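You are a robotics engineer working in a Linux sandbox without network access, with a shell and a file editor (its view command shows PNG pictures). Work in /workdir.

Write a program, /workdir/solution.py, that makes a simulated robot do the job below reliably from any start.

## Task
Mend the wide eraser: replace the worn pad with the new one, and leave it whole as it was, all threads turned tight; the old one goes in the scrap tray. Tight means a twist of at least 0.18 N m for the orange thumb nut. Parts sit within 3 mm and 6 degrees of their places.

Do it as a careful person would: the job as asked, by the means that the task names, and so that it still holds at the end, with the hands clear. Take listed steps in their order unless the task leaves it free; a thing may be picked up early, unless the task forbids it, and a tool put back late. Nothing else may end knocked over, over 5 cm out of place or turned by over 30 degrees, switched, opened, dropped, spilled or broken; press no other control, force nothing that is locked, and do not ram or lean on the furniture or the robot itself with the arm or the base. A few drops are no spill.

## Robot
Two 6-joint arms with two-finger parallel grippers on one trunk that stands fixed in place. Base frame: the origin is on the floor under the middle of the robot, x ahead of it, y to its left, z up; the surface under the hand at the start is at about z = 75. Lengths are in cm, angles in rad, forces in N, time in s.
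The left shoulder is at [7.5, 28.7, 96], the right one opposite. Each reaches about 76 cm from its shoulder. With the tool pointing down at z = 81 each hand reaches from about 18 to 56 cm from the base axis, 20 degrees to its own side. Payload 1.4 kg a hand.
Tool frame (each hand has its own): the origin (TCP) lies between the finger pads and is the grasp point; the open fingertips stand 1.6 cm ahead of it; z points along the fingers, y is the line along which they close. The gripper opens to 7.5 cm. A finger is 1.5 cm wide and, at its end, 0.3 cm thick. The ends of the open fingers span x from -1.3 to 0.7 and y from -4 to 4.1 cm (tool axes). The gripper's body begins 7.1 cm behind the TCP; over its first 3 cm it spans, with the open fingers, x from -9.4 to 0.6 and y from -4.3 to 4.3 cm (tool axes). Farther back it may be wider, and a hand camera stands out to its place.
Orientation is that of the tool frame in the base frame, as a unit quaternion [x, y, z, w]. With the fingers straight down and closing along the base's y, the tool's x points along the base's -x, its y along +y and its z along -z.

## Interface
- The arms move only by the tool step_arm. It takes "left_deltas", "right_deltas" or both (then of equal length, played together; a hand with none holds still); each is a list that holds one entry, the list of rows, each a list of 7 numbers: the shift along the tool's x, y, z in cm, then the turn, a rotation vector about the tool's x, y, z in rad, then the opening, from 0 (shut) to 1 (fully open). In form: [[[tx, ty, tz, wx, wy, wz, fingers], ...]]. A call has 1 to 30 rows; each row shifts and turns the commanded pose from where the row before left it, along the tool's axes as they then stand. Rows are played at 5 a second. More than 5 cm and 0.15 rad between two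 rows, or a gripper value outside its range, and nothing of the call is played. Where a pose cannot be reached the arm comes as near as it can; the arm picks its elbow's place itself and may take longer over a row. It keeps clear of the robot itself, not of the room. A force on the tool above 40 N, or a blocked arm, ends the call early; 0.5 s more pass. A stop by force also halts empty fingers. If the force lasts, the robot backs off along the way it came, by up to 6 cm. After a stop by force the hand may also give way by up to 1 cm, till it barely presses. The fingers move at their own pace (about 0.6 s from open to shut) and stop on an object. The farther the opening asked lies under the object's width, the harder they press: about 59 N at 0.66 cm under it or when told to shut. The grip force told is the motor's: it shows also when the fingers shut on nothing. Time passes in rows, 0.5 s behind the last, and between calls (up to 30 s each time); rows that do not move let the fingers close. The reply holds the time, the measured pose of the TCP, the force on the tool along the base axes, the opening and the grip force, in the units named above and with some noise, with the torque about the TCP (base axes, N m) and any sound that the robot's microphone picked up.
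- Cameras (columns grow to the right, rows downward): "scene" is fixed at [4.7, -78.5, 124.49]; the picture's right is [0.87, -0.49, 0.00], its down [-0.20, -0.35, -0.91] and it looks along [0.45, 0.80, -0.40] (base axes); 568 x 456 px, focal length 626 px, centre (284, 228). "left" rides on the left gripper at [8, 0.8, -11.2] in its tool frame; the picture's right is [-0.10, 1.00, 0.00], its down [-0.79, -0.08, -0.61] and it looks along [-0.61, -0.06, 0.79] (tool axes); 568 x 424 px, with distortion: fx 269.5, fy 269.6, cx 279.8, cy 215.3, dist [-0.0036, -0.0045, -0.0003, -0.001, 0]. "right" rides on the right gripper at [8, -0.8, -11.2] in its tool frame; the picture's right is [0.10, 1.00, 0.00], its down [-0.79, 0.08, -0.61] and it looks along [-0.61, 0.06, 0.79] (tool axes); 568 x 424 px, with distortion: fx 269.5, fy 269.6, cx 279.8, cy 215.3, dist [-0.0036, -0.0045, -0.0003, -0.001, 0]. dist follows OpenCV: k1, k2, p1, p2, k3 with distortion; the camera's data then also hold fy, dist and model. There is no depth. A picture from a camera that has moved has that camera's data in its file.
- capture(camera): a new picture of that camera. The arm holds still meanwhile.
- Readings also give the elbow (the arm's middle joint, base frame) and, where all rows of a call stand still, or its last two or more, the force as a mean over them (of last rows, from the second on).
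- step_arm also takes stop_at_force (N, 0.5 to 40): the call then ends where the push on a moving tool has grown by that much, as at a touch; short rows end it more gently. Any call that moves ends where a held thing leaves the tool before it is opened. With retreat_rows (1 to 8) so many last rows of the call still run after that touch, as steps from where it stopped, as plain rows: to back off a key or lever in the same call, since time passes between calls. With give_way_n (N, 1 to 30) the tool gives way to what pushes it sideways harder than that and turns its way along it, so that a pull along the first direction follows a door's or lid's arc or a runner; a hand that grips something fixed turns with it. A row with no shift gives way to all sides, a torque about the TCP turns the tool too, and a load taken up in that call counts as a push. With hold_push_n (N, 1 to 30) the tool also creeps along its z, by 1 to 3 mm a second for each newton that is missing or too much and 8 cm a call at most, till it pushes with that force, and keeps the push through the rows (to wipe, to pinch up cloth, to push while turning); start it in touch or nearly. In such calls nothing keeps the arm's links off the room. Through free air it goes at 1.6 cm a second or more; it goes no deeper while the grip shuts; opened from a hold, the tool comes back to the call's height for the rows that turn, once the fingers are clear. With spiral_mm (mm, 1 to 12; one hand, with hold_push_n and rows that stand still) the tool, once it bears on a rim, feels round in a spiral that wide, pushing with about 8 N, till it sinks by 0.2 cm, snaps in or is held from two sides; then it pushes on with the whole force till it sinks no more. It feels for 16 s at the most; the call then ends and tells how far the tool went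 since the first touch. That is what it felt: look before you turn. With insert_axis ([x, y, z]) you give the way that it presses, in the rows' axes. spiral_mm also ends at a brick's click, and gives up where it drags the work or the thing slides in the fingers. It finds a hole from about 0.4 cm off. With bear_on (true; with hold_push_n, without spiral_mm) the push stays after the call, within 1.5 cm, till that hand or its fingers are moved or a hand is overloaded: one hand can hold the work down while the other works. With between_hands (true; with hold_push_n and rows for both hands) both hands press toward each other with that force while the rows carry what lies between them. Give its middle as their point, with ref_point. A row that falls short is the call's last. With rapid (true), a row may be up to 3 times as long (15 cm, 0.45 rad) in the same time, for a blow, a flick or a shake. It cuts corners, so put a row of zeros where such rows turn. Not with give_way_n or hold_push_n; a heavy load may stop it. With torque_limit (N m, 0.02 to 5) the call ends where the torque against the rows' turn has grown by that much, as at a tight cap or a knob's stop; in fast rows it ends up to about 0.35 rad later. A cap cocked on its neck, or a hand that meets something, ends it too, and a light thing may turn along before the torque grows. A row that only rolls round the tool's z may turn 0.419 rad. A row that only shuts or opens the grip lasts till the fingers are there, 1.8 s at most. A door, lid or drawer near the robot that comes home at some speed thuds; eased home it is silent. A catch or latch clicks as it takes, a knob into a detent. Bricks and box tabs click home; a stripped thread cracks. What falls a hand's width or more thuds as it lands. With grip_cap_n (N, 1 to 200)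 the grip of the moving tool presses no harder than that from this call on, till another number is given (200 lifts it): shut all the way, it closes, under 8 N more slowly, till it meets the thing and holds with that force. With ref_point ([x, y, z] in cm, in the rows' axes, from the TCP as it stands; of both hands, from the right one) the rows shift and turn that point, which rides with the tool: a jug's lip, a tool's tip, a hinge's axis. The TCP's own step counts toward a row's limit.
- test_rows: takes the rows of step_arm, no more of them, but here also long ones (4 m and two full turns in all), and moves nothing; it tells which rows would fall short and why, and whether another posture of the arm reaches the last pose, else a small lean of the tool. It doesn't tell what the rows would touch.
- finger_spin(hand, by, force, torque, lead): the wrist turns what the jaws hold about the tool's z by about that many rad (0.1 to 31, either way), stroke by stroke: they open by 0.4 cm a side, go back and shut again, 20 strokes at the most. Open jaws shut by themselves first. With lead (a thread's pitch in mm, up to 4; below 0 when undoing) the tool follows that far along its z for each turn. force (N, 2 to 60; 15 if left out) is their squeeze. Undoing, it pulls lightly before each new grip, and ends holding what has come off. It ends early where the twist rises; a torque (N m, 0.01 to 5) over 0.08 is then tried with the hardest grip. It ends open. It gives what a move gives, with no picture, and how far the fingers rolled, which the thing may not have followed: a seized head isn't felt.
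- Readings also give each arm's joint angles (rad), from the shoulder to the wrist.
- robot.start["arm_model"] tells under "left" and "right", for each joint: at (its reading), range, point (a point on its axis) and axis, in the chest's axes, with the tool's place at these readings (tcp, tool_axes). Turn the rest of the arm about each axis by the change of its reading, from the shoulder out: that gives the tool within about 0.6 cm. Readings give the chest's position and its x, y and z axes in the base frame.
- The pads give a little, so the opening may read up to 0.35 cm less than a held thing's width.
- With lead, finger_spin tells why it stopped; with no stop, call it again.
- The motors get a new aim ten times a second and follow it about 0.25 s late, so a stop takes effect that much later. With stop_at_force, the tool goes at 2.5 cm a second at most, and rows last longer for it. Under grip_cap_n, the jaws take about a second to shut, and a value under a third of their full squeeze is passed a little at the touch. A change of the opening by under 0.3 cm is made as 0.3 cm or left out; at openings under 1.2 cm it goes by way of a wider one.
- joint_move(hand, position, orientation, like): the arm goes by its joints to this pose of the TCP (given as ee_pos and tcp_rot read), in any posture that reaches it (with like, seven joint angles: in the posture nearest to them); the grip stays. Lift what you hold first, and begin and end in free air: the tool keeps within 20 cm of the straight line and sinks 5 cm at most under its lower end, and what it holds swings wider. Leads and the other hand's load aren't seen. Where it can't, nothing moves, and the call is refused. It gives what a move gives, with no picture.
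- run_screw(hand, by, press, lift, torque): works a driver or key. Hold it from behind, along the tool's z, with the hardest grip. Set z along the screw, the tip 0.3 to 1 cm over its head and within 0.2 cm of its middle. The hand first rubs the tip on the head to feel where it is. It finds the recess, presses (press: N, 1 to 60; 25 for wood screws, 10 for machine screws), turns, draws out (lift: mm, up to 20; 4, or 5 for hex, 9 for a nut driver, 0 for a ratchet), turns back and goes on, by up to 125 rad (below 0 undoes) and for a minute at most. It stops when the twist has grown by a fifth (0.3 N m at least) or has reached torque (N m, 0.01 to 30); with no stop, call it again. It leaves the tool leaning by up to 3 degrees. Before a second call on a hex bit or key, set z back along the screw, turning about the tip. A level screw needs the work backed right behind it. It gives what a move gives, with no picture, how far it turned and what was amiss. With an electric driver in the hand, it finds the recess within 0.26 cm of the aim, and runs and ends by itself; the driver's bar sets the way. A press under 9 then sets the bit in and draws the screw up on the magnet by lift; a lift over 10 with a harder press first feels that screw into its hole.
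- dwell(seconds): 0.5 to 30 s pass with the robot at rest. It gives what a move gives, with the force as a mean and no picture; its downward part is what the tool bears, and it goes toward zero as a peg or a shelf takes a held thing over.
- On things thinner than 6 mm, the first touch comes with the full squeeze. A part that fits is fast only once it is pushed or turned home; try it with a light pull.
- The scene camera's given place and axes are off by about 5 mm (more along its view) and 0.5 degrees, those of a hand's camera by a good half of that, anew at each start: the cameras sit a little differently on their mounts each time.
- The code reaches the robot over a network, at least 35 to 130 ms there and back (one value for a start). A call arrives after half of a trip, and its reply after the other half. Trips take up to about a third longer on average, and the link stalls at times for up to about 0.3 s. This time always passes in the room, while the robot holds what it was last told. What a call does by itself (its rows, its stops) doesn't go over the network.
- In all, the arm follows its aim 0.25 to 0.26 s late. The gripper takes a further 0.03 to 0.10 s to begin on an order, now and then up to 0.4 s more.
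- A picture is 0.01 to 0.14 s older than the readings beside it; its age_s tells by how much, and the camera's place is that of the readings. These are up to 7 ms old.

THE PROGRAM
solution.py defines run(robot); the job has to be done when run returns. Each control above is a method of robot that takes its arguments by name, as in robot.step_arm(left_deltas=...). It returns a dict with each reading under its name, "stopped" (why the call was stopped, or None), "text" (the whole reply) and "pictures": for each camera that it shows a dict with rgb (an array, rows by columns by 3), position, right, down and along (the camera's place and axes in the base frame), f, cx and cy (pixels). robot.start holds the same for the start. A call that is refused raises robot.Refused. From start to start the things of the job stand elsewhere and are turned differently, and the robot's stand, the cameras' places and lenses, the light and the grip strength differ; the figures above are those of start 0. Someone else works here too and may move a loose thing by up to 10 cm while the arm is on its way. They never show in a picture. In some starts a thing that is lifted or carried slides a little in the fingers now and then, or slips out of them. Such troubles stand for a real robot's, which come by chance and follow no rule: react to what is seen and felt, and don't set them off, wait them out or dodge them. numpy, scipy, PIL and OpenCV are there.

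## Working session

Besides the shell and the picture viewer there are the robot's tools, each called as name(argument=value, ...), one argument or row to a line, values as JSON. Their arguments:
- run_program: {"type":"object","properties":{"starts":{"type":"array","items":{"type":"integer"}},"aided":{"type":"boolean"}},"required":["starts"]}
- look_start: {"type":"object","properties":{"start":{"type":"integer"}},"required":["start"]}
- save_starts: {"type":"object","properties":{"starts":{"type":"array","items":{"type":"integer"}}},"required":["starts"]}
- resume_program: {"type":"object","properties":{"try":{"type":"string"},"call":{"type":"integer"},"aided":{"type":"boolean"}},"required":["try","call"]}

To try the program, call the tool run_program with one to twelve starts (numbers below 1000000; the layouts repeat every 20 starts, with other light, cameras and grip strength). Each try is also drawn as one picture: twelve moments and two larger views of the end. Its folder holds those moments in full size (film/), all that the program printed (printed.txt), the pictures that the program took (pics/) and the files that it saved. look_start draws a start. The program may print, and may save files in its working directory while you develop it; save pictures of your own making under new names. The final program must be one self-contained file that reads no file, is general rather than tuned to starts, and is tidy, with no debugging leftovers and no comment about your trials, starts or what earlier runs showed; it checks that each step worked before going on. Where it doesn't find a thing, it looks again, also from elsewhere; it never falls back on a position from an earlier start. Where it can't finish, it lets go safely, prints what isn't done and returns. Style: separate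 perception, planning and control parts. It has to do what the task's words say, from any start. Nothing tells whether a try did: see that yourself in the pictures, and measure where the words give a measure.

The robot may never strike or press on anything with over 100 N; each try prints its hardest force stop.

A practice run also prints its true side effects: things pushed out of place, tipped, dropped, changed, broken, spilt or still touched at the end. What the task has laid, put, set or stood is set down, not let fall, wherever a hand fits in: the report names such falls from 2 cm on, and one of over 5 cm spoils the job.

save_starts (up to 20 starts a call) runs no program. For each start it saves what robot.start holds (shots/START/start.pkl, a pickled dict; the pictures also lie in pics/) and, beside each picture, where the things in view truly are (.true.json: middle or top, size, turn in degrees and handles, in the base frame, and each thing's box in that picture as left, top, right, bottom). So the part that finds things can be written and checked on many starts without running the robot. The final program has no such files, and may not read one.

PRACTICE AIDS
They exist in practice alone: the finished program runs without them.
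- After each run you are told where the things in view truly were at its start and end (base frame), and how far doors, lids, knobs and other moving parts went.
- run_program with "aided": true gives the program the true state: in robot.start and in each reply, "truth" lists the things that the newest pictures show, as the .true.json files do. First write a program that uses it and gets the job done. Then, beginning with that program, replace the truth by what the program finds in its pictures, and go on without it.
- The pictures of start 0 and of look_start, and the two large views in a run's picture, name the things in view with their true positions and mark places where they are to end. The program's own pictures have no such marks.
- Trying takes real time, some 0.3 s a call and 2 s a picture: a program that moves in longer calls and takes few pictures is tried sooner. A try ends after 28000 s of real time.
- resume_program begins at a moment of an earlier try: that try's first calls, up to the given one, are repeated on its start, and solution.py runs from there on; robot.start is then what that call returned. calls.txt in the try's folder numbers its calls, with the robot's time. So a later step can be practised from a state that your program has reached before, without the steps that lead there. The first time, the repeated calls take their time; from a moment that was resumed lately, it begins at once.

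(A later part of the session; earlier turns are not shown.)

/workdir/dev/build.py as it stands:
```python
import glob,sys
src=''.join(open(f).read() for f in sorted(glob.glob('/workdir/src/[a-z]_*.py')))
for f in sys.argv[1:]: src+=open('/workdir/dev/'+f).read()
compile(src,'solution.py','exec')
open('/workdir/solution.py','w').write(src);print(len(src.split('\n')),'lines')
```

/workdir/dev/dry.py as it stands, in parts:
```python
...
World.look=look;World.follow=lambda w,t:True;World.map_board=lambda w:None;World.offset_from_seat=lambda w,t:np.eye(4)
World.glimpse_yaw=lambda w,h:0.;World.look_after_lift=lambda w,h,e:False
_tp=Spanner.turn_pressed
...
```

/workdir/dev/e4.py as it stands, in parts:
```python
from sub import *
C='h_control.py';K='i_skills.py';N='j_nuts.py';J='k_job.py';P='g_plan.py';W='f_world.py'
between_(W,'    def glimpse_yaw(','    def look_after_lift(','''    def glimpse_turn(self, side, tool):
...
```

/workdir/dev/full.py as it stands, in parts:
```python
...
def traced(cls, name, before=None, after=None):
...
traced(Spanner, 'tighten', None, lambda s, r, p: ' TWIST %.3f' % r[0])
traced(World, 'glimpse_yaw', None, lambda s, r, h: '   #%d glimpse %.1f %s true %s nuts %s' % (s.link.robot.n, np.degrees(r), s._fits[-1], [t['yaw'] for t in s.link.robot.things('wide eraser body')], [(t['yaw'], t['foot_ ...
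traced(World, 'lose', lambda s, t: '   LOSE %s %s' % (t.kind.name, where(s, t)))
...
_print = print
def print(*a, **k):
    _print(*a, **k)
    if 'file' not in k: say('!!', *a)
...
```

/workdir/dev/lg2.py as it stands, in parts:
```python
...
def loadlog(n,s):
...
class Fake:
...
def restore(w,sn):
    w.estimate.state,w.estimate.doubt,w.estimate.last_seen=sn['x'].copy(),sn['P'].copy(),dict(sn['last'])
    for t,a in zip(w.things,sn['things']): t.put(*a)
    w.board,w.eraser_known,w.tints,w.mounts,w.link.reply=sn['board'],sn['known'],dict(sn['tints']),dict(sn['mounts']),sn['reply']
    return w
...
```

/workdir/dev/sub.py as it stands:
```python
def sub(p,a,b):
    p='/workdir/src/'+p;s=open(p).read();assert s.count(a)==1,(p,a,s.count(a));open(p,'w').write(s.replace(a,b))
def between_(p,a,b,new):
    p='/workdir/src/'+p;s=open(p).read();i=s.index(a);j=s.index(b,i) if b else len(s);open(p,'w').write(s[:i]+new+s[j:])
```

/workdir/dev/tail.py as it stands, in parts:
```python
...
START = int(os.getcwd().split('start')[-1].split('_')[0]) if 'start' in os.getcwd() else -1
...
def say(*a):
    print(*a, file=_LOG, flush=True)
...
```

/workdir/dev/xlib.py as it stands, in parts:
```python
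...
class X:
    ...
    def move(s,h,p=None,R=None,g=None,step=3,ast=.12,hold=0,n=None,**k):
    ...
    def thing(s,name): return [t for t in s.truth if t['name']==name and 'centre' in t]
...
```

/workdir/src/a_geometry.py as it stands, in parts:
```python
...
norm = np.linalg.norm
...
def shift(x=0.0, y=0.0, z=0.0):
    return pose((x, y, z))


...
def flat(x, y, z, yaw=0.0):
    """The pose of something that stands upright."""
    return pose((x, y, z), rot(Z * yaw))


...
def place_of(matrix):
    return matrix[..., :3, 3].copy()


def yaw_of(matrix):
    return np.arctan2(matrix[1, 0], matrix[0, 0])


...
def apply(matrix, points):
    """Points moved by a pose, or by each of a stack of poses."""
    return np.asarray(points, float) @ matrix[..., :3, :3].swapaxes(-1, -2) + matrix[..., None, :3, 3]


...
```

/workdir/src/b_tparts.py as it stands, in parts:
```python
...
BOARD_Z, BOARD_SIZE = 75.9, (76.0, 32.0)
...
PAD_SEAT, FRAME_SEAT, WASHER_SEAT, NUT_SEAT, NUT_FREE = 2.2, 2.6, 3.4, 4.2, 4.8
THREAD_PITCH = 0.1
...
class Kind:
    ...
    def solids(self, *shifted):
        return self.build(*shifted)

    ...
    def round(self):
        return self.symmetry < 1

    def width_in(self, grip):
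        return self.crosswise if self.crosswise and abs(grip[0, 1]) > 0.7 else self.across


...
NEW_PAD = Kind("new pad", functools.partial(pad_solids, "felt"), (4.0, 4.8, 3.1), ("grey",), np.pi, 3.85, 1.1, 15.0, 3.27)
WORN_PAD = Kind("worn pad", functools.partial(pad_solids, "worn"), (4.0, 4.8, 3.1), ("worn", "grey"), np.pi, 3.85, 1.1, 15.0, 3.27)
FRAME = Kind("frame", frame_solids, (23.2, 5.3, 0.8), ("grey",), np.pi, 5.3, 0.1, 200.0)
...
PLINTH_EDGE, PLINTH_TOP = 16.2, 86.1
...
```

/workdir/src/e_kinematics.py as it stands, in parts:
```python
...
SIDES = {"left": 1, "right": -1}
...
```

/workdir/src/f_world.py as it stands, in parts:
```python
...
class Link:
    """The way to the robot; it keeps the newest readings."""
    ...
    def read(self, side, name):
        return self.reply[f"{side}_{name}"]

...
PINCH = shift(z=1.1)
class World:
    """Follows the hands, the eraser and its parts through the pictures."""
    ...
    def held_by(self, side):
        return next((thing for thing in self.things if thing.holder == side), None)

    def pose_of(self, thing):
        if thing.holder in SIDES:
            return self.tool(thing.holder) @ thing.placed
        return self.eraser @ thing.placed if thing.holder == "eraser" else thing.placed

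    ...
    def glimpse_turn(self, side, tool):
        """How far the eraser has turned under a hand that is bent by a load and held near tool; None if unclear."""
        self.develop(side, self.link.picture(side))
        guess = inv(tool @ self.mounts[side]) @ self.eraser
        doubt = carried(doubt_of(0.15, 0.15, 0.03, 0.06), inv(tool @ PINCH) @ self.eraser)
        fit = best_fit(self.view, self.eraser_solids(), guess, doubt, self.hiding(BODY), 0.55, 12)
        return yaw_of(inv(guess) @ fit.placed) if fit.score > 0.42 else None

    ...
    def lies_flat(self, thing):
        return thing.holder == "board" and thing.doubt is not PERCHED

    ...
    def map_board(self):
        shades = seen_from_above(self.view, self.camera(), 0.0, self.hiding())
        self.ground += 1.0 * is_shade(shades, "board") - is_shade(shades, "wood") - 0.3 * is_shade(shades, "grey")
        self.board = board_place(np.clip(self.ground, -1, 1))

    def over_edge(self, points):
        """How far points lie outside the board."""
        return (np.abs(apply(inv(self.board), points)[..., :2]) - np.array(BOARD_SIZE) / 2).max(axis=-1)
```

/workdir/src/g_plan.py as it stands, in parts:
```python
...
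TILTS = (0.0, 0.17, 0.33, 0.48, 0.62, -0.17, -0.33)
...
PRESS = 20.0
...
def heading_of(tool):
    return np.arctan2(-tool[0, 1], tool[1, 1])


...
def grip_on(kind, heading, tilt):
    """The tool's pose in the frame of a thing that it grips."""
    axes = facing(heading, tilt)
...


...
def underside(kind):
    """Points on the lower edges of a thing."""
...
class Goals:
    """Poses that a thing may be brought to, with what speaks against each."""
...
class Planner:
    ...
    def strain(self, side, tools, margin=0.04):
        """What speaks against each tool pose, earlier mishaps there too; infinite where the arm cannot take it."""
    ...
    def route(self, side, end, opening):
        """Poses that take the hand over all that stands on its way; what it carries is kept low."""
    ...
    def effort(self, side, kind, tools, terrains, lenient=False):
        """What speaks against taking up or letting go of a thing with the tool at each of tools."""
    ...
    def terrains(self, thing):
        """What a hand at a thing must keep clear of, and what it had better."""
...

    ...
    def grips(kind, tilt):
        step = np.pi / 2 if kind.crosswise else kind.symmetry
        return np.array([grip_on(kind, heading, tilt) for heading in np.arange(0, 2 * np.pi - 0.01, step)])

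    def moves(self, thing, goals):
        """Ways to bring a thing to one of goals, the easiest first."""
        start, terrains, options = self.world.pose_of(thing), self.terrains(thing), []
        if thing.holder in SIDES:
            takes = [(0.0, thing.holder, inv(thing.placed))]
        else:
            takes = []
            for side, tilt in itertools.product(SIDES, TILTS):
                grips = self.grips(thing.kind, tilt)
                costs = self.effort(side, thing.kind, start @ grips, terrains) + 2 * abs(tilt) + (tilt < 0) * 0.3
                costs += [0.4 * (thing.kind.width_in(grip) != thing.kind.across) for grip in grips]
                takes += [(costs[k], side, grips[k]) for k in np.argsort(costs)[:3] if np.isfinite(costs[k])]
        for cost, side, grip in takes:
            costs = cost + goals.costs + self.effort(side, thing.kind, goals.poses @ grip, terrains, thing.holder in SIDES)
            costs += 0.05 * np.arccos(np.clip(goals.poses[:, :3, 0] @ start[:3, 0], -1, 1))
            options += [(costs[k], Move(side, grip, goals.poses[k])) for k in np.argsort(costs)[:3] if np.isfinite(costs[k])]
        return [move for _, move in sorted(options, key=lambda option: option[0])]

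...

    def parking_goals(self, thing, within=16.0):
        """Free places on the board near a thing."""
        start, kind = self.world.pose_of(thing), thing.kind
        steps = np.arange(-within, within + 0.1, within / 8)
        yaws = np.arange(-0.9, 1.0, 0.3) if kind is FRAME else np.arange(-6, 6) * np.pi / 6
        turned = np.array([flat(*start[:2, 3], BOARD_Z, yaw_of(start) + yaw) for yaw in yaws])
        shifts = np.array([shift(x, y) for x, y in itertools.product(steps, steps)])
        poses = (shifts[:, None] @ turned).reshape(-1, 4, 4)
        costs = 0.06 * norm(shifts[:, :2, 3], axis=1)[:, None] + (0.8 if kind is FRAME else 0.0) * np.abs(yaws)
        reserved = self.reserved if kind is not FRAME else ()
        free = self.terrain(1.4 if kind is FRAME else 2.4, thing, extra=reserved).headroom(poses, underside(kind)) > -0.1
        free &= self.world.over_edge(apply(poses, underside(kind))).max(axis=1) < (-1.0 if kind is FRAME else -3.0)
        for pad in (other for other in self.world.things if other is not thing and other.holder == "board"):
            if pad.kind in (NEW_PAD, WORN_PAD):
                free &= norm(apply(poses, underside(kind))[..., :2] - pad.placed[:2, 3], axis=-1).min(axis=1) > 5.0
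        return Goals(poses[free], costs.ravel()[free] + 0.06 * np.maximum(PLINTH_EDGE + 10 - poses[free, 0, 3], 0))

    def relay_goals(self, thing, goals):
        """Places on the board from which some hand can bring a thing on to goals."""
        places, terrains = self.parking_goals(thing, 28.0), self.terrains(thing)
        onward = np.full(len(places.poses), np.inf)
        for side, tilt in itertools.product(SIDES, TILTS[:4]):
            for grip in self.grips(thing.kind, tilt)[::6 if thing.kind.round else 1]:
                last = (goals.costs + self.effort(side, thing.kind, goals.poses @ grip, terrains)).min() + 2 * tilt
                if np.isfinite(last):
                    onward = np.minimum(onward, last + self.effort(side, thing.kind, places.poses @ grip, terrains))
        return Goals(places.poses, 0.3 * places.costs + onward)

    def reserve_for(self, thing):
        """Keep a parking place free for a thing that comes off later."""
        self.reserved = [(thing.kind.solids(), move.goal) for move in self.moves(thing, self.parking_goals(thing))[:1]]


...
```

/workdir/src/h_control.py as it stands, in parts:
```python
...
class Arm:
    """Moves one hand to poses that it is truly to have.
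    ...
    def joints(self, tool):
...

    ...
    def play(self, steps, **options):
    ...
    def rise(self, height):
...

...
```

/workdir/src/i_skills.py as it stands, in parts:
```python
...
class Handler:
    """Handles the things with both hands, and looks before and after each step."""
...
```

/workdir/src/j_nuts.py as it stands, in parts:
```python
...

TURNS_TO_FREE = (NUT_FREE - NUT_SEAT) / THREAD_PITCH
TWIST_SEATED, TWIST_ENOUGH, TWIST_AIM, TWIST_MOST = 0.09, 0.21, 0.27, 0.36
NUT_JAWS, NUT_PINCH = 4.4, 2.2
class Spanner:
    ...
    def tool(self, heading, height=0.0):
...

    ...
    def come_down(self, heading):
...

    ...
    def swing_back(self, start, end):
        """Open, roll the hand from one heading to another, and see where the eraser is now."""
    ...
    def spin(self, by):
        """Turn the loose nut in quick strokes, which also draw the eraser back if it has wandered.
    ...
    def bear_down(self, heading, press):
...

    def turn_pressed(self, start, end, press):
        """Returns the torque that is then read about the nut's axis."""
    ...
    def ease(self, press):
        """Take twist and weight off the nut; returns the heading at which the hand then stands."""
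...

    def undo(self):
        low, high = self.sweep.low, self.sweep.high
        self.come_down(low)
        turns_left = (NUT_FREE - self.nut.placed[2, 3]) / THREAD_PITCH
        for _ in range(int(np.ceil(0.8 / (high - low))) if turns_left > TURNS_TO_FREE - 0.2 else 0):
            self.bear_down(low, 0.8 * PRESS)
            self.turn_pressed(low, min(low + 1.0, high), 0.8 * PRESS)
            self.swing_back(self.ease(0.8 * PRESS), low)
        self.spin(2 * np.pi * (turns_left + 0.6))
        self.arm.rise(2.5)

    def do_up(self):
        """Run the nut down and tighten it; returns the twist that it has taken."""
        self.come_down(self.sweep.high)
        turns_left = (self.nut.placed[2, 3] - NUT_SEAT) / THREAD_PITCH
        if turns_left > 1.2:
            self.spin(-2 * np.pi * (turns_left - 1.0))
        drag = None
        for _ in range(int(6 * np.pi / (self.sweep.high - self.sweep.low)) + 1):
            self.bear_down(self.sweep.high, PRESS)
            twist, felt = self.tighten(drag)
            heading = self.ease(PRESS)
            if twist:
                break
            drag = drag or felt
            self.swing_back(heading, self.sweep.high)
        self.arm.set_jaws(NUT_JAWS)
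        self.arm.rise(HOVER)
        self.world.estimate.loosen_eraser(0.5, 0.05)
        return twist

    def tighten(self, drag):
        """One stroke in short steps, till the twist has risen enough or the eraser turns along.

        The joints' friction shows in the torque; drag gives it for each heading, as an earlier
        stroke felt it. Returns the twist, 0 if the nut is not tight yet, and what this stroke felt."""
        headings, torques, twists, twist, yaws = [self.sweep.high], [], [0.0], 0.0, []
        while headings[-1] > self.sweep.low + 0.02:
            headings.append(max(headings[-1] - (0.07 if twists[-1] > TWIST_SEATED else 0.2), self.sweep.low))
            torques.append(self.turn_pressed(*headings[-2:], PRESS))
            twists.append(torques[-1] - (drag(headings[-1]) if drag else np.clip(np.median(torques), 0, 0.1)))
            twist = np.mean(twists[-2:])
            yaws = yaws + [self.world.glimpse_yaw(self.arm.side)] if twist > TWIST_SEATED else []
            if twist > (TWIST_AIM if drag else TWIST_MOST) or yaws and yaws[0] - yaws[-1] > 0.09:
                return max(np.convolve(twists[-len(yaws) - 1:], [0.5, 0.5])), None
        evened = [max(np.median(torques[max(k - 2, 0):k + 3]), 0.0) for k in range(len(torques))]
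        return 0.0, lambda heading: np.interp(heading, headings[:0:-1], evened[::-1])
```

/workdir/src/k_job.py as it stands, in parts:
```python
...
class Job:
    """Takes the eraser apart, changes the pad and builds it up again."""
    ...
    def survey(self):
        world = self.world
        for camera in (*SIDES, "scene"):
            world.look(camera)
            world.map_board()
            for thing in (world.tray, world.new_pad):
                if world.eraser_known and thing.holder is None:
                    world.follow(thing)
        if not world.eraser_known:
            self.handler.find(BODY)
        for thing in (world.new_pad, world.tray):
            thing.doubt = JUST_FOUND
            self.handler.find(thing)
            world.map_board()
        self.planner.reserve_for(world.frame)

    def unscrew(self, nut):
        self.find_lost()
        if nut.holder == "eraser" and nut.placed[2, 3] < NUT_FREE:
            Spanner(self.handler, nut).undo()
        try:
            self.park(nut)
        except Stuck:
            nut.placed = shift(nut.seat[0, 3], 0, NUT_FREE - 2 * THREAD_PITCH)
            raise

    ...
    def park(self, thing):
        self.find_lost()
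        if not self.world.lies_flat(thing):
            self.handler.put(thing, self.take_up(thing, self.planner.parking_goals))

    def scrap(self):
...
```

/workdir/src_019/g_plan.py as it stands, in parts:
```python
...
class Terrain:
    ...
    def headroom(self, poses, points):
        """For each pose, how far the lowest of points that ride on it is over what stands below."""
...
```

```bash
cd /workdir/dev; cat > e5.py <<'EOF'
from sub import *
N='j_nuts.py'
between_(N,'    def undo(self):','    def do_up(self):','''    def turns_to(self, height):
        return abs(height - self.nut.placed[2, 3]) / THREAD_PITCH

    def undo(self):
        low, high = self.sweep.low, self.sweep.high
        self.come_down(low)
        while self.turns_to(NUT_SEAT) < 0.12:
            self.bear_down(low, 0.8 * PRESS)
            self.turn_pressed(low, min(low + 1.0, high), 0.8 * PRESS)
            self.swing_back(self.ease(0.8 * PRESS), low)
        self.spin(2 * np.pi * (self.turns_to(NUT_FREE) + 0.3))
        self.arm.rise(2.5)

''')
sub(N,'''        turns_left = (self.nut.placed[2, 3] - NUT_SEAT) / THREAD_PITCH
        if turns_left > 1.2:
            self.spin(-2 * np.pi * (turns_left - 1.0))
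''','''        if self.turns_to(NUT_SEAT) > 1.2:
            self.spin(-2 * np.pi * (self.turns_to(NUT_SEAT) - 1.0))
''')
sub(N,'TURNS_TO_FREE = (NUT_FREE - NUT_SEAT) / THREAD_PITCH\nTWIST_SEATED, TWIST_ENOUGH, TWIST_AIM, TWIST_MOST = 0.09, 0.21, 0.27, 0.36','TWIST_SEATED, TWIST_ENOUGH, TWIST_LASTING, TWIST_AIM, TWIST_MOST = 0.09, 0.21, 0.23, 0.27, 0.36')
between_(N,'        headings, torques, twists, twist, yaws =','        evened =','''        headings, torques, twists, seated = [self.sweep.high], [], [0.0], 0
        while headings[-1] > self.sweep.low + 0.02:
            headings.append(max(headings[-1] - (0.07 if twists[-1] > TWIST_SEATED else 0.2), self.sweep.low))
            torques.append(self.turn_pressed(*headings[-2:], PRESS))
            twists.append(torques[-1] - (drag(headings[-1]) if drag else np.clip(np.median(torques), 0, 0.1)))
            twist, lasting = np.mean(twists[-2:]), np.mean(twists[-4:])
            seated = seated + 1 if twist > TWIST_SEATED else 0
            if twist > TWIST_MOST or drag and (twist > TWIST_AIM or lasting > TWIST_LASTING) or seated and self.turns_along():
                return max(np.convolve(twists[-seated - 1:], [0.5, 0.5])), None
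''')
sub(N,'''    def tighten(self, drag):''','''    def turns_along(self):
        turned = self.world.glimpse_turn(self.arm.side, self.tool(heading_of(self.arm.tool)))
        return turned is not None and turned < -0.08

    def tighten(self, drag):''')
sub('k_job.py','NUT_FREE - 2 * THREAD_PITCH','NUT_FREE - 0.2 * THREAD_PITCH')
EOF
./py e5.py; grep -n TURNS_TO_FREE -r ../src *.py | head; sed -i "s/World.glimpse_yaw=lambda w,h:0./World.glimpse_turn=lambda w,h,t:0./" dry.py
python3 - <<'EOF'
p='/workdir/dev/full.py';s=open(p).read()
s=s.replace("traced(World, 'glimpse_yaw', None, lambda s, r, h: '   #%d glimpse %.1f %s true %s nuts %s' % (s.link.robot.n, np.degrees(r), s._fits[-1],","traced(World, 'glimpse_turn', None, lambda s, r, *a: '   #%d glimpse %s true %s nuts %s' % (s.link.robot.n, None if r is None else round(np.degrees(r), 1),")
open(p,'w').write(s)
EOF
cat lg2.py; tail -40 /workdir/runs/021_start35/log.txt | cut -c1-220
```

```text
e5.py:23:sub(N,'TURNS_TO_FREE = (NUT_FREE - NUT_SEAT) / THREAD_PITCH\nTWIST_SEATED, TWIST_ENOUGH, TWIST_AIM, TWIST_MOST = 0.09, 0.21, 0.27, 0.36','TWIST_SEATED, TWIST_ENOUGH, TWIST_LASTING, TWIST_AIM, TWIST_MOST = 0.09, 0.21, 0.23, 0.27, 0.36')
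from lg import *
def loadlog(n,s):
    L=[];S={}
    for name in sorted(glob.glob('/workdir/runs/%03d_start%d/log*.pkl'%(n,s))):
        f=open(name,'rb')
        while True:
            try: e=pickle.load(f)
            except Exception: break
            if isinstance(e[1],int): S.setdefault((e[0],e[1]),[]).append(e[2])
            else: L.append(e)
    return L,S
def picture(L,i,cam=None):
    P=L[i][2]['pictures'];cam=cam or list(P)[0];return cam,{**P[cam],'rgb':cv2.imdecode(P[cam]['rgb'],1)}
class Fake:
    def __init__(s,L): s.start={**L[0][2],'pictures':{c:picture(L,0,c)[1] for c in L[0][2]['pictures']}}
def restore(w,sn):
    w.estimate.state,w.estimate.doubt,w.estimate.last_seen=sn['x'].copy(),sn['P'].copy(),dict(sn['last'])
    for t,a in zip(w.things,sn['things']): t.put(*a)
    w.board,w.eraser_known,w.tints,w.mounts,w.link.reply=sn['board'],sn['known'],dict(sn['tints']),dict(sn['mounts']),sn['reply']
    return w
def sheet(L,idx,cols,scale=1,crop=None,out='/workdir/v/a.png'):
    ims=[]
    for i in idx:
        if i>=len(L) or L[i][0]!='capture': continue
        cam,P=picture(L,i);im=P['rgb'][:,:,::-1];im=cv2.convertScaleAbs(im,alpha=100/im.mean())
        if crop: im=im[crop[1]:crop[3],crop[0]:crop[2]]
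        ims.append(lab(cv2.resize(im,None,fx=scale,fy=scale,interpolation=cv2.INTER_CUBIC if scale>=1 else cv2.INTER_AREA),'%d %s'%(i,cam)))
    mont(ims,cols,out)
def truths(L,i,name): return [t for t in L[i][2].get('truth',()) if t['name']==name and 'centre' in t]
     held right est [ 48.61 -11.56] rel [10.04  0.    3.35] yaw -0.1 tilt 0.2 true [48.5, -12.1] yaw 26.0 tilt 0 z 3.4 rel [10.06 -0.08]
   #187 crept miss [-0.13 -0.03 -0.24] F [-1.3, -1.4, -0.5]
   hanging 0.19/184
  #188 t351 look right True E 39.62 -16.07 26.8 true ([39.5, -16.6], 27.0) 0.63/161 cpu 0.1
     held right est [ 48.5  -11.58] rel [ 9.94 -0.    6.77] yaw -0.0 tilt 0.5 true [48.3, -12.2] yaw 26.0 tilt 0 z 6.8 rel [ 9.84 -0.07]
 picked o 2.11 right est [ 48.5  -11.58] rel [ 9.94 -0.    6.77] yaw -0.0 tilt 0.5 true [48.3, -12.2] yaw 26.0 tilt 0 z 6.8 rel [ 9.84 -0.07]
  #190 t355 look right True E 39.62 -16.04 26.9 true ([39.5, -16.6], 27.0) 0.62/114 cpu 0.1
     held right est [48.51 -3.6 ] rel [13.55  7.08  1.08] yaw 0.2 tilt 0.1 true [48.4, -4.3] yaw 27.0 tilt 0 z 1.1 rel [13.51  6.92]
   #191 crept miss [ 0.09 -0.    0.45] F [-3.3, -1.4, -0.4]
  #194 t360 look right True E 39.63 -16.04 26.8 true ([39.5, -16.6], 27.0) 0.70/105 cpu 0.1
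   follow washer True 0.70/105 0.85/72 | board est [48.68 -3.52] rel [13.75  7.11  0.  ] yaw 0.0 tilt 0.0 true [48.6, -4.2] yaw 27.0 tilt 0 z 0.0 rel [13.74  6.92]
 put board est [48.68 -3.52] rel [13.75  7.11  0.  ] yaw 0.0 tilt 0.0 true [48.6, -4.2] yaw 27.0 tilt 0 z 0.0 rel [13.74  6.92]
== #194 t360 take off the first washer
 pick washer right tilt 0.00 hd 0.47 goal [36.7  -8.58 75.9 ]
  #198 t364 look right True E 39.60 -16.10 26.8 true ([39.5, -16.6], 27.0) 0.78/335 cpu 0.1
  #202 t370 look right True E 39.61 -16.10 26.8 true ([39.5, -16.6], 27.0) 0.74/214 cpu 0.1
  #204 t372 look right True E 39.62 -16.11 26.8 true ([39.5, -16.6], 27.0) 0.70/122 cpu 0.1
     held right est [ 30.66 -20.59] rel [-10.01   0.05   3.38] yaw 0.0 tilt 0.1 true [30.5, -21.0] yaw 26.0 tilt 0 z 3.4 rel [-10.02   0.17]
   #205 crept miss [-0.05 -0.05 -0.12] F [-1.1, -0.3, -0.6]
   hanging 0.39/148
  #206 t376 look right True E 39.54 -16.12 26.6 true ([39.5, -16.6], 27.0) 0.77/151 cpu 0.1
     held right est [ 30.62 -20.63] rel [-9.99 -0.04  6.93] yaw 0.2 tilt 0.1 true [30.5, -21.1] yaw 26.0 tilt 0 z 7.0 rel [-10.06   0.08]
 picked o 2.11 right est [ 30.62 -20.63] rel [-9.99 -0.04  6.93] yaw 0.2 tilt 0.1 true [30.5, -21.1] yaw 26.0 tilt 0 z 7.0 rel [-10.06   0.08]
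  #208 t381 look right True E 39.53 -16.10 26.8 true ([39.5, -16.6], 27.0) 0.61/274 cpu 0.3
     held right est [36.68 -8.78] rel [0.75 7.82 1.35] yaw 0.2 tilt 0.1 true [36.7, -9.3] yaw 26.0 tilt 0 z 1.5 rel [0.82 7.78]
   #209 crept miss [0.18 0.01 0.29] F [-0.3, -0.2, 0.9]
  #212 t386 look right True E 39.52 -16.06 26.8 true ([39.5, -16.6], 27.0) 0.59/299 cpu 0.3
   follow washer True 0.59/299 0.79/75 | board est [36.85 -8.61] rel [0.96 7.85 0.  ] yaw 0.1 tilt 0.0 true [36.9, -9.2] yaw 26.0 tilt 0 z 0.0 rel [1.04 7.77]
 put board est [36.85 -8.61] rel [0.96 7.85 0.  ] yaw 0.1 tilt 0.0 true [36.9, -9.2] yaw 26.0 tilt 0 z 0.0 rel [1.04 7.77]
== #212 t386 take off the frame
!! While trying to take off the frame: no hand can bring the frame to its place.
!! While trying to take off the frame: no hand can bring the frame to its place.
!! While trying to take off the frame: no hand can bring the frame to its place.
!! While trying to take off the frame: no hand can bring the frame to its place.
!! While trying to take off the frame: no hand can bring the frame to its place.
!! While trying to take off the frame: no hand can bring the frame to its place.
!! While trying to take off the frame: no hand can bring the frame to its place.
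== #212 t386 take the left hand away
== #212 t386 take the right hand away
!! Not done: take off the frame; put the worn pad in the scrap tray; seat the new pad; check the outer pads; put on the frame; put on the first washer; put on the second washer; put on the second nut; tighten the second 
```

```bash
cd /workdir/dev; cat > u9.py <<'EOF'
from lg2 import *
L,S=loadlog(21,35);w=World(Link(Fake(L)));restore(w,S[('after',212)][0])
for t in w.washers: print(t.holder)
pl=Planner(w);t=w.frame;terr=pl.terrains(t);start=w.pose_of(t)
for side,tilt in itertools.product(SIDES,TILTS):
    g=pl.grips(t.kind,tilt);print(side,tilt,pl.effort(side,t.kind,start@g,terr).round(1),pl.strain(side,start@g).round(1))
for x in w.things: print(x.kind.name,x.holder,place_of(w.pose_of(x)).round(1),round(np.degrees(yaw_of(w.pose_of(x)))))
print(w.board.round(2))
for within in (16,28):
    t0=time.time();g=pl.parking_goals(t,within);print(len(g.poses),[(m.side,place_of(m.goal).round(1)) for m in pl.moves(t,g)[:5]],time.time()-t0)
EOF
./py u9.py; grep -n "FRAME = " -A3 ../src/b_tparts.py; grep -n "BOARD_SIZE" ../src/*.py | head -3
```

```text
board
board
left 0.0 [inf inf] [inf inf]
left 0.17 [inf inf] [inf inf]
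left 0.33 [inf inf] [inf inf]
left 0.48 [inf inf] [inf inf]
left 0.62 [inf inf] [inf inf]
left -0.17 [inf inf] [inf inf]
left -0.33 [inf inf] [inf inf]
right 0.0 [inf inf] [ 0. inf]
right 0.17 [inf inf] [ 0. inf]
right 0.33 [inf inf] [ 0. inf]
right 0.48 [inf inf] [0.1 inf]
right 0.62 [inf inf] [0.2 inf]
right -0.17 [inf inf] [0.1 inf]
right -0.33 [inf inf] [0.1 inf]
nut board [28.4  6.2 75.9] -36
nut board [42.7 -5.5 75.9] 27
washer board [36.9 -8.6 75.9] 27
washer board [48.7 -3.5 75.9] 27
new pad eraser [ 35.3 -18.2  78.1] 27
new pad eraser [ 43.7 -13.9  78.1] 27
frame eraser [ 39.5 -16.1  78.5] 27
worn pad eraser [ 39.5 -16.1  78.1] 27
new pad board [40.2 13.5 75.9] 92
scrap tray board [ 47.7 -25.6  75.9] 103
[[ 0.21  0.98  0.   38.5 ]
 [-0.98  0.21  0.    0.5 ]
 [ 0.    0.    1.   75.9 ]
 [ 0.    0.    0.    1.  ]]
8 [] 0.038150787353515625
7 [] 0.03745150566101074
78:FRAME = Kind("frame", frame_solids, (23.2, 5.3, 0.8), ("grey",), np.pi, 5.3, 0.1, 200.0)
79-WASHER = Kind("washer", washer_solids, (2.2, 2.2, 0.8), ("brass", "wood"), np.pi / 12, 2.2, 0.1, 20.0)
80-NUT = Kind("nut", nut_solids, (2.6, 2.6, 1.5), ("orange",), np.pi / 12, 2.6, 0.4, 25.0)
81-
../src/b_tparts.py:7:BOARD_Z, BOARD_SIZE = 75.9, (76.0, 32.0)
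../src/d_search.py:73:    scores = [summed(evidence, np.clip(0.5 - beyond(BOARD_SIZE, yaw) / CELL, 0, 1)) for yaw in yaws]
../src/d_search.py:116:            behind = across * np.sign(board[0, 1]) - BOARD_SIZE[1] / 2
```

```bash
cd /workdir; cat src/d_search.py; sed -n 1,108p src/b_tparts.py
```

```text
# ======================================================================================
# Perception: searching a picture for a thing
# ======================================================================================

CELL = 0.5
GRID_X, GRID_Y = np.arange(8.0, 72.0, CELL), np.arange(-62.0, 62.0, CELL)
GRID = np.stack([*np.meshgrid(GRID_X, GRID_Y), np.full((len(GRID_Y), len(GRID_X)), BOARD_Z)], axis=-1)


def seen_from_above(view, camera, height, others=()):
    """A map of the shades that show on a level over the board; -1 where it is hidden."""
    seen = apply(inv(camera), GRID.reshape(-1, 3) + Z * height)
    pixels = view.project(seen)
    shown = np.flatnonzero(view.holds(pixels, 1) & (seen[:, 2] > 2))
    if others:
        shown = shown[cast(others, unit(seen[shown])).min(axis=0) > norm(seen[shown], axis=1) + 0.2]
    shades = np.full(len(seen), -1)
    shades[shown] = view.shades[tuple(np.round(pixels[shown, ::-1]).astype(int).T)]
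    return shades.reshape(GRID.shape[:2])


def is_shade(shades, *names):
    return np.isin(shades, [list(SHADES).index(name) for name in names])


def beyond(size, yaw, rounded=False):
    """A small map of how far each cell lies outside a thing in its middle."""
    count = int(np.hypot(size[0] + 4, size[1] + 4) / 2 / CELL)
    cells = np.mgrid[-count:count + 1, -count:count + 1][::-1].transpose(1, 2, 0) * CELL @ rot(Z * yaw)[:2, :2]
    return norm(cells, axis=2) - size[0] / 2 if rounded else (np.abs(cells) - np.array(size[:2]) / 2).max(axis=2)


def footprint(kind, yaw):
    """Weights for the cells that a thing surely covers, and for those just round it."""
    outside = beyond(kind.size, yaw, kind.round)
    inner, ring = np.clip(0.5 - (outside + 0.3) / CELL, 0, 1), (outside > 0.3) & (outside < 1.6)
    return inner / inner.sum(), ring / ring.sum()


def summed(evidence, weights):
    return cv2.filter2D(np.float32(evidence), -1, np.float32(weights), borderType=cv2.BORDER_CONSTANT)


def peaks(scores, yaws, apart, count, least):
    """Upright poses at the highest of scores, which has one map for each yaw."""
    places = []
    while len(places) < count and scores.max() > least:
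        turned, row, column = np.unravel_index(scores.argmax(), scores.shape)
        places.append(flat(*GRID[row, column], yaws[turned]))
        scores[:, norm(GRID - GRID[row, column], axis=2) < apart] = least
    return places


def likely_places(view, camera, kind, others=(), count=3):
    """Upright poses on the board at which the picture's colours suggest a thing, the best first."""
    levels = np.array([seen_from_above(view, camera, share * kind.size[2], others) for share in (0.2, 0.85)])
    bare = is_shade(levels, "board").any(axis=0)
    own = is_shade(levels, *kind.shades).any(axis=0) & ~bare
    inside = 1.0 * own - 0.7 * bare
    if kind is BODY:
        inside += 0.5 * is_shade(levels, "grey").all(axis=0)
    yaws = [0.0] if kind.round else np.linspace(0, np.pi, 6 if kind.size[0] < 10 else 24, endpoint=False)
    shapes = [footprint(kind, yaw) for yaw in yaws]
    scores = [summed(inside, inner) + summed(1.0 * bare - own, ring) - 2 * (summed(own, inner) < 0.05) for inner, ring in shapes]
    return peaks(np.array(scores), yaws, 0.6 * kind.size[1], count, 0.45)


def board_place(evidence):
    """The board's pose from a map that is positive where it showed and negative where the desk did."""
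    yaws = np.radians(np.arange(-150, -29, 2))
    scores = [summed(evidence, np.clip(0.5 - beyond(BOARD_SIZE, yaw) / CELL, 0, 1)) for yaw in yaws]
    return peaks(np.array(scores), yaws, 1.0, 1, -np.inf)[0]


def best_fit(view, solids, guess, doubt, others, enough=0.62, tries=8, start=None):
    """Fit solids from the guess, and while that is poor, from other poses that its doubt allows."""
    middle = guess if start is None else start
    corners = np.vstack([solid.corners for solid in solids])[::5]
    slopes = np.vstack([pixel_slopes(view, corners, middle, np.tile(way, (len(corners), 1))) for way in np.eye(2)])
    scatter = np.sqrt(np.median(((slopes @ doubt) * slopes).sum(axis=1)))
    reach = float(np.clip(3 * scatter, 4, 16 if start is None else 4))
    best = fit_body(view, solids, guess, doubt, reach, others, middle)
    jolts = np.random.default_rng(0).multivariate_normal(np.zeros(6), doubt * min(1.5, (9 / scatter) ** 2), tries)
    for jolt in jolts:
        if best.score > enough or not best.support:
            break
        fit = fit_body(view, solids, guess, doubt, max(reach / 2, 4), others, middle @ from_twist(jolt))
        if fit.merit > best.merit:
            best = fit
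    return best


class Terrain:
    """A map of how high things stand, each widened by spare.

    Beside the board it rises, most steeply behind it, to keep the hands off what stands there."""

    STEP, CORNER = 0.25, np.array([-4.0, -72.0])
    CELLS = CORNER + STEP * np.mgrid[:576, :352][::-1].transpose(1, 2, 0)

    def __init__(self, bodies, board, spare):
        self.heights = np.full(self.CELLS.shape[:2], BOARD_Z, np.float32)
        for solids, placed in bodies:
            for solid in solids:
                layer = np.zeros_like(self.heights)
                self.paint(layer, apply(placed, solid.corners), np.max)
                for hollow in solid.hollows:
                    self.paint(layer, apply(placed, hollow.corners), np.min)
                np.maximum(self.heights, layer, out=self.heights)
        reach = 2 * round(spare / self.STEP) + 1
        self.heights = cv2.dilate(self.heights, cv2.getStructuringElement(cv2.MORPH_ELLIPSE, (reach, reach)))
        if board is not None:
            along, across = np.moveaxis((self.CELLS - board[:2, 3]) @ board[:2, :2], -1, 0)
            behind = across * np.sign(board[0, 1]) - BOARD_SIZE[1] / 2
            aside = np.maximum(np.abs(along) - BOARD_SIZE[0] / 2, np.abs(across) - BOARD_SIZE[1] / 2)
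            rise = np.maximum(np.minimum(1.7 * (behind - 2), 28), np.minimum(0.6 * (aside - 2), 10))
            self.heights = np.maximum(self.heights, BOARD_Z + rise)

    def paint(self, layer, corners, pick):
        cells = np.round((corners[:, :2] - self.CORNER) / self.STEP).astype(np.int32)
        cv2.fillConvexPoly(layer, cv2.convexHull(cells), float(pick(corners[:, 2])))

    def under(self, points):
        cells = np.clip(np.round((points[..., :2] - self.CORNER) / self.STEP), 0, np.array(self.heights.shape[::-1]) - 1).astype(int)
        return self.heights[cells[..., 1], cells[..., 0]]

    def headroom(self, poses, points):
        """For each pose, how far the lowest of points that ride on it is over what stands below."""
        moved = apply(poses, points)
        return (moved[..., 2] - self.under(moved)).min(axis=-1)

    def resting(self, place, sole):
        """The pose at which a thing comes to rest that is let down at a place on the board; None on the bare board."""
        floor = self.under(apply(place, sole)) - BOARD_Z
        if floor.max() < 0.2:
            return None
        plane = np.column_stack([np.ones(len(sole)), sole[:, :2]])
        height, ahead, aside = linprog([1, 0, 0], -plane, -floor, bounds=[(0, None), (-0.8, 0.8), (-0.8, 0.8)]).x
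        return place @ pose(Z * height, rot(np.arctan([aside, -ahead, 0.0])))


def sole_of(kind):
    """Points all over a thing's underside, without its holes."""
    xs, ys = (np.linspace(0.15 - size / 2, size / 2 - 0.15, int(size / 0.4)) for size in kind.size[:2])
    points = np.array(list(itertools.product(xs, ys, [0.0])))
    return points[np.isfinite(cast([(kind.solids(), shift(z=500))], unit(points + 500 * Z)).min(axis=0))]


def likely_perches(view, camera, kind, terrain, last, count=30):
    """Poses near last in which a fallen part may lie on or against other things, judged by the picture's colours."""
    sole, steps = sole_of(kind), 0.7 * (np.arange(-14, 15) if kind.round else np.arange(-6, 7))
    yaws = yaw_of(last) + np.array([0.0] if kind.round else [-1.0, 0.0, 1.0]) * min(2.5 / kind.size[0], 0.4)
    poses = [terrain.resting(flat(last[0, 3] + x, last[1, 3] + y, BOARD_Z, yaw), sole) for x, y, yaw in itertools.product(steps, steps, yaws)]
    rated = []
    for placed in (placed for placed in poses if placed is not None):
        pixels = view.project(apply(inv(camera) @ placed, np.vstack([sole + Z * share * kind.size[2] for share in (0.1, 0.9)])))
        pixels = pixels[view.holds(pixels)]
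        if len(pixels) > len(sole):
            rated.append((is_shade(view.shades[tuple(pixels.astype(int).T[::-1])], *kind.shades).mean(), placed))
    return [placed for share, placed in sorted(rated, key=lambda entry: -entry[0])[:count] if share > 0.3]


# ======================================================================================
# Perception: the things of the job, each with its origin in the middle of its underside
# ======================================================================================

BOARD_Z, BOARD_SIZE = 75.9, (76.0, 32.0)
STUD_X, STUD_TOP, PAD_PITCH = 10.0, 5.8, 4.7
PAD_SEAT, FRAME_SEAT, WASHER_SEAT, NUT_SEAT, NUT_FREE = 2.2, 2.6, 3.4, 4.2, 4.8
THREAD_PITCH = 0.1
TRAY_FLOOR = 0.4
FULL_OPENING = 7.5
POCKETS = (-PAD_PITCH, 0.0, PAD_PITCH)
STUDS = (-STUD_X, STUD_X)


def body_solids():
    pockets = [Box("blue", 4.1, 4.96, PAD_SEAT - 0.1, FRAME_SEAT, x) for x in POCKETS]
    label = Box("unknown", 9.4, 6.06, 0.0, 1.7)
    return [Box("blue", 23.55, 5.98, 0.1, PAD_SEAT, rounding=0.27), label,
            Box("blue", 14.1, 5.5, PAD_SEAT - 0.1, FRAME_SEAT, hollows=pockets),
            *[Cylinder("blue", 0.9, PAD_SEAT, FRAME_SEAT, x) for x in STUDS],
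            *[Cylinder("steel", 0.3, FRAME_SEAT, STUD_TOP - 0.07, x) for x in STUDS]]


def pad_solids(felt, x=0.0, z=0.0):
    return [Box("plate", 4.0, 4.8, z, z + 0.41, x), Bevelled(felt, 3.2, 3.79, z + 0.4, z + 3.07, 0.19, x)]


def frame_solids(x=0.0, z=0.0):
    windows = [Box("steel", 3.35, 3.95, z, z + 0.8, x + along) for along in POCKETS]
    holes = [Cylinder("steel", 0.39, z, z + 0.8, x + along) for along in STUDS]
    return [Box("steel", 23.24, 5.35, z, z + 0.8, x, hollows=windows + holes)]


def washer_solids(x=0.0, z=0.0):
    return [Cylinder("brass", 1.073, z, z + 0.79, x, [Cylinder("brass", 0.37, z, z + 0.79, x)])]


def nut_solids(x=0.0, z=0.0):
    return [Cylinder("orange", radius, z + foot, z + top, x, [Cylinder("orange", 0.3, z + foot, z + top, x)])
            for radius, foot, top in ((1.293, 0.44, 1.5), (0.95, 0.0, 0.44))]


def tray_solids():
    return [Box("red", 15.1, 13.0, 0.0, 3.0, rounding=0.35, hollows=[Box("red", 14.0, 12.0, TRAY_FLOOR, 3.0)])]


@dataclass(frozen=True)
class Kind:
    """What a thing looks like and how it is gripped."""
    name: str
    build: object
    size: tuple
    shades: tuple
    symmetry: float
    across: float = 0.0
    tip_height: float = 0.0
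    squeeze: float = 0.0
    crosswise: float = 0.0

    @functools.lru_cache(maxsize=None)
    def solids(self, *shifted):
        return self.build(*shifted)

    @property
    def round(self):
        return self.symmetry < 1

    def width_in(self, grip):
        return self.crosswise if self.crosswise and abs(grip[0, 1]) > 0.7 else self.across


BODY = Kind("eraser", body_solids, (23.6, 6.0, 2.6), ("blue", "orange", "worn"), np.pi)
TRAY = Kind("scrap tray", tray_solids, (15.0, 13.0, 3.0), ("red",), np.pi)
NEW_PAD = Kind("new pad", functools.partial(pad_solids, "felt"), (4.0, 4.8, 3.1), ("grey",), np.pi, 3.85, 1.1, 15.0, 3.27)
WORN_PAD = Kind("worn pad", functools.partial(pad_solids, "worn"), (4.0, 4.8, 3.1), ("worn", "grey"), np.pi, 3.85, 1.1, 15.0, 3.27)
FRAME = Kind("frame", frame_solids, (23.2, 5.3, 0.8), ("grey",), np.pi, 5.3, 0.1, 200.0)
WASHER = Kind("washer", washer_solids, (2.2, 2.2, 0.8), ("brass", "wood"), np.pi / 12, 2.2, 0.1, 20.0)
NUT = Kind("nut", nut_solids, (2.6, 2.6, 1.5), ("orange",), np.pi / 12, 2.6, 0.4, 25.0)

PLINTH_EDGE, PLINTH_TOP = 16.2, 86.1
PLINTH = [Box("unknown", 2 * PLINTH_EDGE, 88.0, BOARD_Z, PLINTH_TOP)]

FINGER_EDGE = np.array([(0.72, 2.29, -5.05), (0.67, 1.51, -3.05), (0.64, 0.69, -0.95), (0.64, 0.49, 0.35),
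                        (0.64, 0.26, 1.53), (0.64, 0.0, 1.53), (-0.45, 0.0, 1.53), (-1.56, 0.0, 0.35),
                        (-2.80, 0.0, -1.55), (-3.88, 0.0, -3.25)])


def finger_outline(opening):
    """The fingers' silhouette as their own camera sees it, in the tool's frame."""
    edges = []
    for side in (1, -1):
        corners = (FINGER_EDGE + Y * opening / 2) * [1, side, 1]
        edges += [along_line(a, b, min(0.25, norm(b - a) / 3), 0.03) for a, b in zip(corners, corners[1:])]
    points, tangents = joined(edges)
    return Outline(points, tangents, np.full((len(points), 2), MATERIALS.index("finger")))


@functools.lru_cache(maxsize=None)
def gripper_solids(opening):
    """What a gripper hides, with a little to spare, in the tool's frame."""
    tip = [(0.75, -0.05, 1.7), (0.75, 0.38, 1.7), (-0.6, -0.05, 1.7), (-0.6, 0.38, 1.7), (-1.7, -0.05, 0.35),
           (0.75, -0.05, -1.0), (0.75, 0.8, -1.0), (-2.6, -0.05, -1.0)]
    wing = [(0.75, -0.05, -0.9), (0.75, 0.8, -0.9), (-2.5, -0.05, -0.9), (0.9, 2.5, -5.2), (1.0, 2.5, -6.4),
            (1.0, -0.05, -6.4), (-6.2, -0.05, -6.4)]
    fingers = [hull((np.array(corners) + Y * opening / 2) * [1, side, 1]) for corners in (tip, wing) for side in (1, -1)]
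    return [*fingers, Box("unknown", 10.6, 9.0, -24.0, -5.7, x=-4.3)]
```

```bash
cd /workdir/dev; cat > e6.py <<'EOF'
from sub import *
P='g_plan.py'
between_(P,'    def parking_goals(','    def relay_goals(','''    def parking_goals(self, thing, within=16.0):
        """Free places on the board near a thing; for the long frame, which has few, from all round."""
        start, kind, long = self.world.pose_of(thing), thing.kind, thing.kind is FRAME
        steps = np.linspace(-26, 26, 27) if long else np.linspace(-within, within, 17)
        yaws = np.arange(-6, 7) * np.pi / 12 if long else np.arange(-6, 6) * np.pi / 6
        turned = np.array([flat(*start[:2, 3], BOARD_Z, yaw_of(start) + yaw) for yaw in yaws])
        shifts = np.array([shift(x, y) for x, y in itertools.product(steps, steps)])
        poses = (shifts[:, None] @ turned).reshape(-1, 4, 4)
        costs = 0.06 * norm(shifts[:, :2, 3], axis=1)[:, None] + 0.8 * long * np.abs(yaws)
        terrain = self.terrain(1.4, thing) if long else self.terrain(2.4, thing, extra=self.reserved)
        rims = apply(poses, underside(kind))
        free = (terrain.headroom(poses, underside(kind)) > -0.1) & (rims[..., 0].min(axis=1) > PLINTH_EDGE + 2)
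        free &= self.world.over_edge(rims).max(axis=1) < (-1.0 if long else -3.0)
        for pad in (other for other in self.world.things if other is not thing and other.holder == "board"):
            if pad.kind in (NEW_PAD, WORN_PAD):
                free &= norm(rims[..., :2] - pad.placed[:2, 3], axis=-1).min(axis=1) > 5.0
        return Goals(poses[free], costs.ravel()[free] + 0.06 * np.maximum(PLINTH_EDGE + 10 - poses[free, 0, 3], 0))

''')
sub(P,'''        return np.array([grip_on(kind, heading, tilt) for heading in np.arange(0, 2 * np.pi - 0.01, step)])''',
'''        return np.array([shift(along) @ grip_on(kind, heading, tilt) for heading in np.arange(0, 2 * np.pi - 0.01, step)
                         for along in ((0.0, -2.5, 2.5, -5.0, 5.0) if kind is FRAME else (0.0,))])''')
sub(P,'''                costs += [0.4 * (thing.kind.width_in(grip) != thing.kind.across) for grip in grips]''',
'''                costs += [0.4 * (thing.kind.width_in(grip) != thing.kind.across) + 0.8 * round(abs((grip @ PINCH)[0, 3])) for grip in grips]''')
sub(P,'''    def reserve_for(self, thing):
        """Keep a parking place free for a thing that comes off later."""
        self.reserved = [(thing.kind.solids(), move.goal) for move in self.moves(thing, self.parking_goals(thing))[:1]]''',
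'''    def reserve_for(self, thing):
        """Keep a parking place free for a thing that has yet to come off."""
        moves = self.moves(thing, self.parking_goals(thing)) if thing.holder == "eraser" else []
        self.reserved = [(thing.kind.solids(), move.goal) for move in moves[:1]]''')
K='k_job.py'
sub(K,'''            world.map_board()
        self.planner.reserve_for(world.frame)
''','''            world.map_board()
''')
sub(K,'''        if not self.world.lies_flat(thing):
''','''        if not self.world.lies_flat(thing):
            self.planner.reserve_for(self.world.frame)
''')
EOF
./py e6.py; cat core.py | head; ./py build.py tail.py full.py; ./py u9.py | tail -3; ./py plan.py 0 8 9 10 11 16 17 1 2 3
```

```text
import glob,pickle,sys,os,time
for _f in sorted(glob.glob('/workdir/src/[a-z]_*.py')): exec(compile(open(_f).read(),_f,'exec'),globals())
np.set_printoptions(precision=2,suppress=True,linewidth=170)
sys.path.insert(0,'/workdir/dev')
from mont import mont,lab
def load(n): return pickle.load(open(glob.glob('/workdir/runs/%03d_*'%n)[0]+'/log.pkl','rb'))
def read_tool(r,h): return pose(r[h+'_ee_pos'],Rotation.from_quat(r[h+'_tcp_rot']).as_matrix())
def draw(view,items,s=3,crop=None,pad=15):
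    im=cv2.convertScaleAbs(view.rgb[:,:,::-1],alpha=110/view.rgb.mean());im=cv2.resize(im,None,fx=s,fy=s,interpolation=cv2.INTER_CUBIC)
    allp=[]
2344 lines
 [ 0.    0.    0.    1.  ]]
16 [('right', array([39.5, -0.1, 75.9])), ('right', array([37.5, -0.1, 75.9])), ('right', array([35.5, -0.1, 75.9])), ('right', array([37.5, -0.1, 75.9])), ('right', array([35.5, -0.1, 75.9]))] 0.16649341583251953
16 [('right', array([39.5, -0.1, 75.9])), ('right', array([37.5, -0.1, 75.9])), ('right', array([35.5, -0.1, 75.9])), ('right', array([37.5, -0.1, 75.9])), ('right', array([35.5, -0.1, 75.9]))] 0.13447928428649902
0 res1 [l 0.17 3.8] nL0.00 wL0.00 [r 0.00 4.0] nR0.00 wR0.00 fR0.17 oR0.17 pL0.33 fR0.17 wR0.00 nR0.00 wL0.00 nL0.00 3s
8 res1 [l 0.17 3.8] nL0.17 wL0.00 [r 0.00 4.0] nR0.00 wR0.00 fR0.00 oR0.00 pL0.48 fR0.00 wR0.00 nR0.00 wL0.00 nL0.00 3s
9 res1 [l 0.62 2.2] nL0.48 wR0.48 [r 0.00 4.0] nR0.00 wR0.00 fR0.17 oR0.17 relayL0.48 pR0.48 fR0.17 wR0.00 nR0.00 wR0.48 nL0.48 2s
10 res1 [l 0.00 4.0] nL0.00 wL0.00 [l 0.48 2.4] nL0.33 wL0.33 fL0.00 oL0.62 pL0.00 fL0.00 wL0.33 nL0.33 wL0.00 nL0.00 3s
11 res1 [r 0.33 2.6] nR0.33 wR0.48 [r 0.00 4.0] nR0.00 wR0.00 fR0.00 oR0.00 pR0.00 fR0.00 wR0.00 nR0.00 wR0.48 nR0.33 2s
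16 res1 [l -0.33 2.1] nL0.17 wL0.17 [l 0.00 4.0] nL0.00 wL0.00 fL0.00 oL0.00 pL0.00 fL0.00 wL0.00 nL0.00 wL0.17 nL0.17 2s
17 res1 [l 0.00 4.0] nL0.00 wL0.00 [l 0.17 3.8] nL0.17 wL0.33 fL0.00 oL0.62 pL0.00 fL0.00 wL0.33 nL0.17 wL0.00 nL0.00 3s
1 res1 [r 0.00 4.0] nR0.00 wL0.00 [r 0.00 3.4] nR0.00 wR0.00 fR0.00 oR0.00 pL0.00 fR0.00 wR0.00 nR0.00 wL0.00 nR0.00 2s
2 res1 [l 0.00 4.0] nL0.00 wL0.00 [l 0.17 3.8] nL0.17 wL0.17 fL0.00 oL0.48 pL0.00 fL0.00 wL0.17 nL0.00 wL0.00 nL0.00 2s
3 res1 [l 0.00 4.0] nL0.00 wL0.00 [r 0.00 4.0] nR0.00 wR0.00 fL0.00 oR0.17 pL0.00 fL0.00 wR0.00 nR0.00 wL0.00 nL0.00 3s
```

```bash
cd /workdir/dev; cat > drops.py <<'EOF'


_rng = np.random.default_rng(START)
_carries = [0]
_plan = {3: (0, 5, 7), 4: (2, 6, 10), 5: (4, 8, 11), 6: (1, 6, 9), 7: (3, 5, 10), 12: (4, 7, 11)}.get(START % 20, ())
_seen = []
_pick = Handler.pick
_travel = Arm.travel
_step = [None]
_persist = Job.persist
def persist(s, name, *a):
    if name.startswith(('take off', 'put', 'seat')): _seen.append(name); _step[0] = len(_seen) - 1
    return _persist(s, name, *a)
Job.persist = persist
def travel(s, end, jaws=None):
    thing = s.world.held_by(s.side)
    if thing and _step[0] in _plan:
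        _step[0] = None
        path = s.planner.route(s.side, end, s.opening)
        k = int(_rng.integers(1, len(path)))
        say(' INJECT DROP', thing.kind.name, k, len(path))
        o = min(s.opening + 0.8, 7.5)
        s.play([(s.joints(t), 0.0) for t in path[:k]] + [(None, o), (None, o)] + [(s.joints(t), 0.0) for t in path[k:k + 1]] + [(None, 0.0)])
    return _travel(s, end, jaws)
Arm.travel = travel
EOF
./py dry.py 9 1; ./py build.py tail.py full.py drops.py; head -c 300 /workdir/runs/021_start35/printed.txt; grep -n "START" tail.py; ls /workdir/runs/021_start35 | head
```

```text
The eraser is mended.
9 t 814 calls 405 pics 170 cpu 9
The eraser is mended.
1 t 776 calls 373 pics 152 cpu 9
2369 lines
While trying to take off the frame: no hand can bring the frame to its place.
While trying to take off the frame: no hand can bring the frame to its place.
While trying to take off the frame: no hand can bring the frame to its place.
While trying to take off the frame: no hand can bring the frame to6:START = int(os.getcwd().split('start')[-1].split('_')[0]) if 'start' in os.getcwd() else -1
calls.txt
film
film.png
log.txt
log0.pkl
pics
printed.txt
solution.py
```

```bash
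cd /workdir/dev; grep -l "START" *.py | head; cat >> drops.py <<'EOF'
_run = run
def run(robot):
    global _rng, _plan
    if not _plan:
        _rng = np.random.default_rng(int(100 * abs(sum(robot.start['left_ee_pos']))))
        _plan = tuple(_rng.choice(12, 3, replace=False))
    _print('START', START, _plan)
    _run(robot)
EOF
sed -i 's/default_rng(START)/default_rng(abs(START))/' drops.py; ./py build.py tail.py full.py drops.py
```

```text
drops.py
exp15.py
exp18.py
tail.py
2377 lines
```

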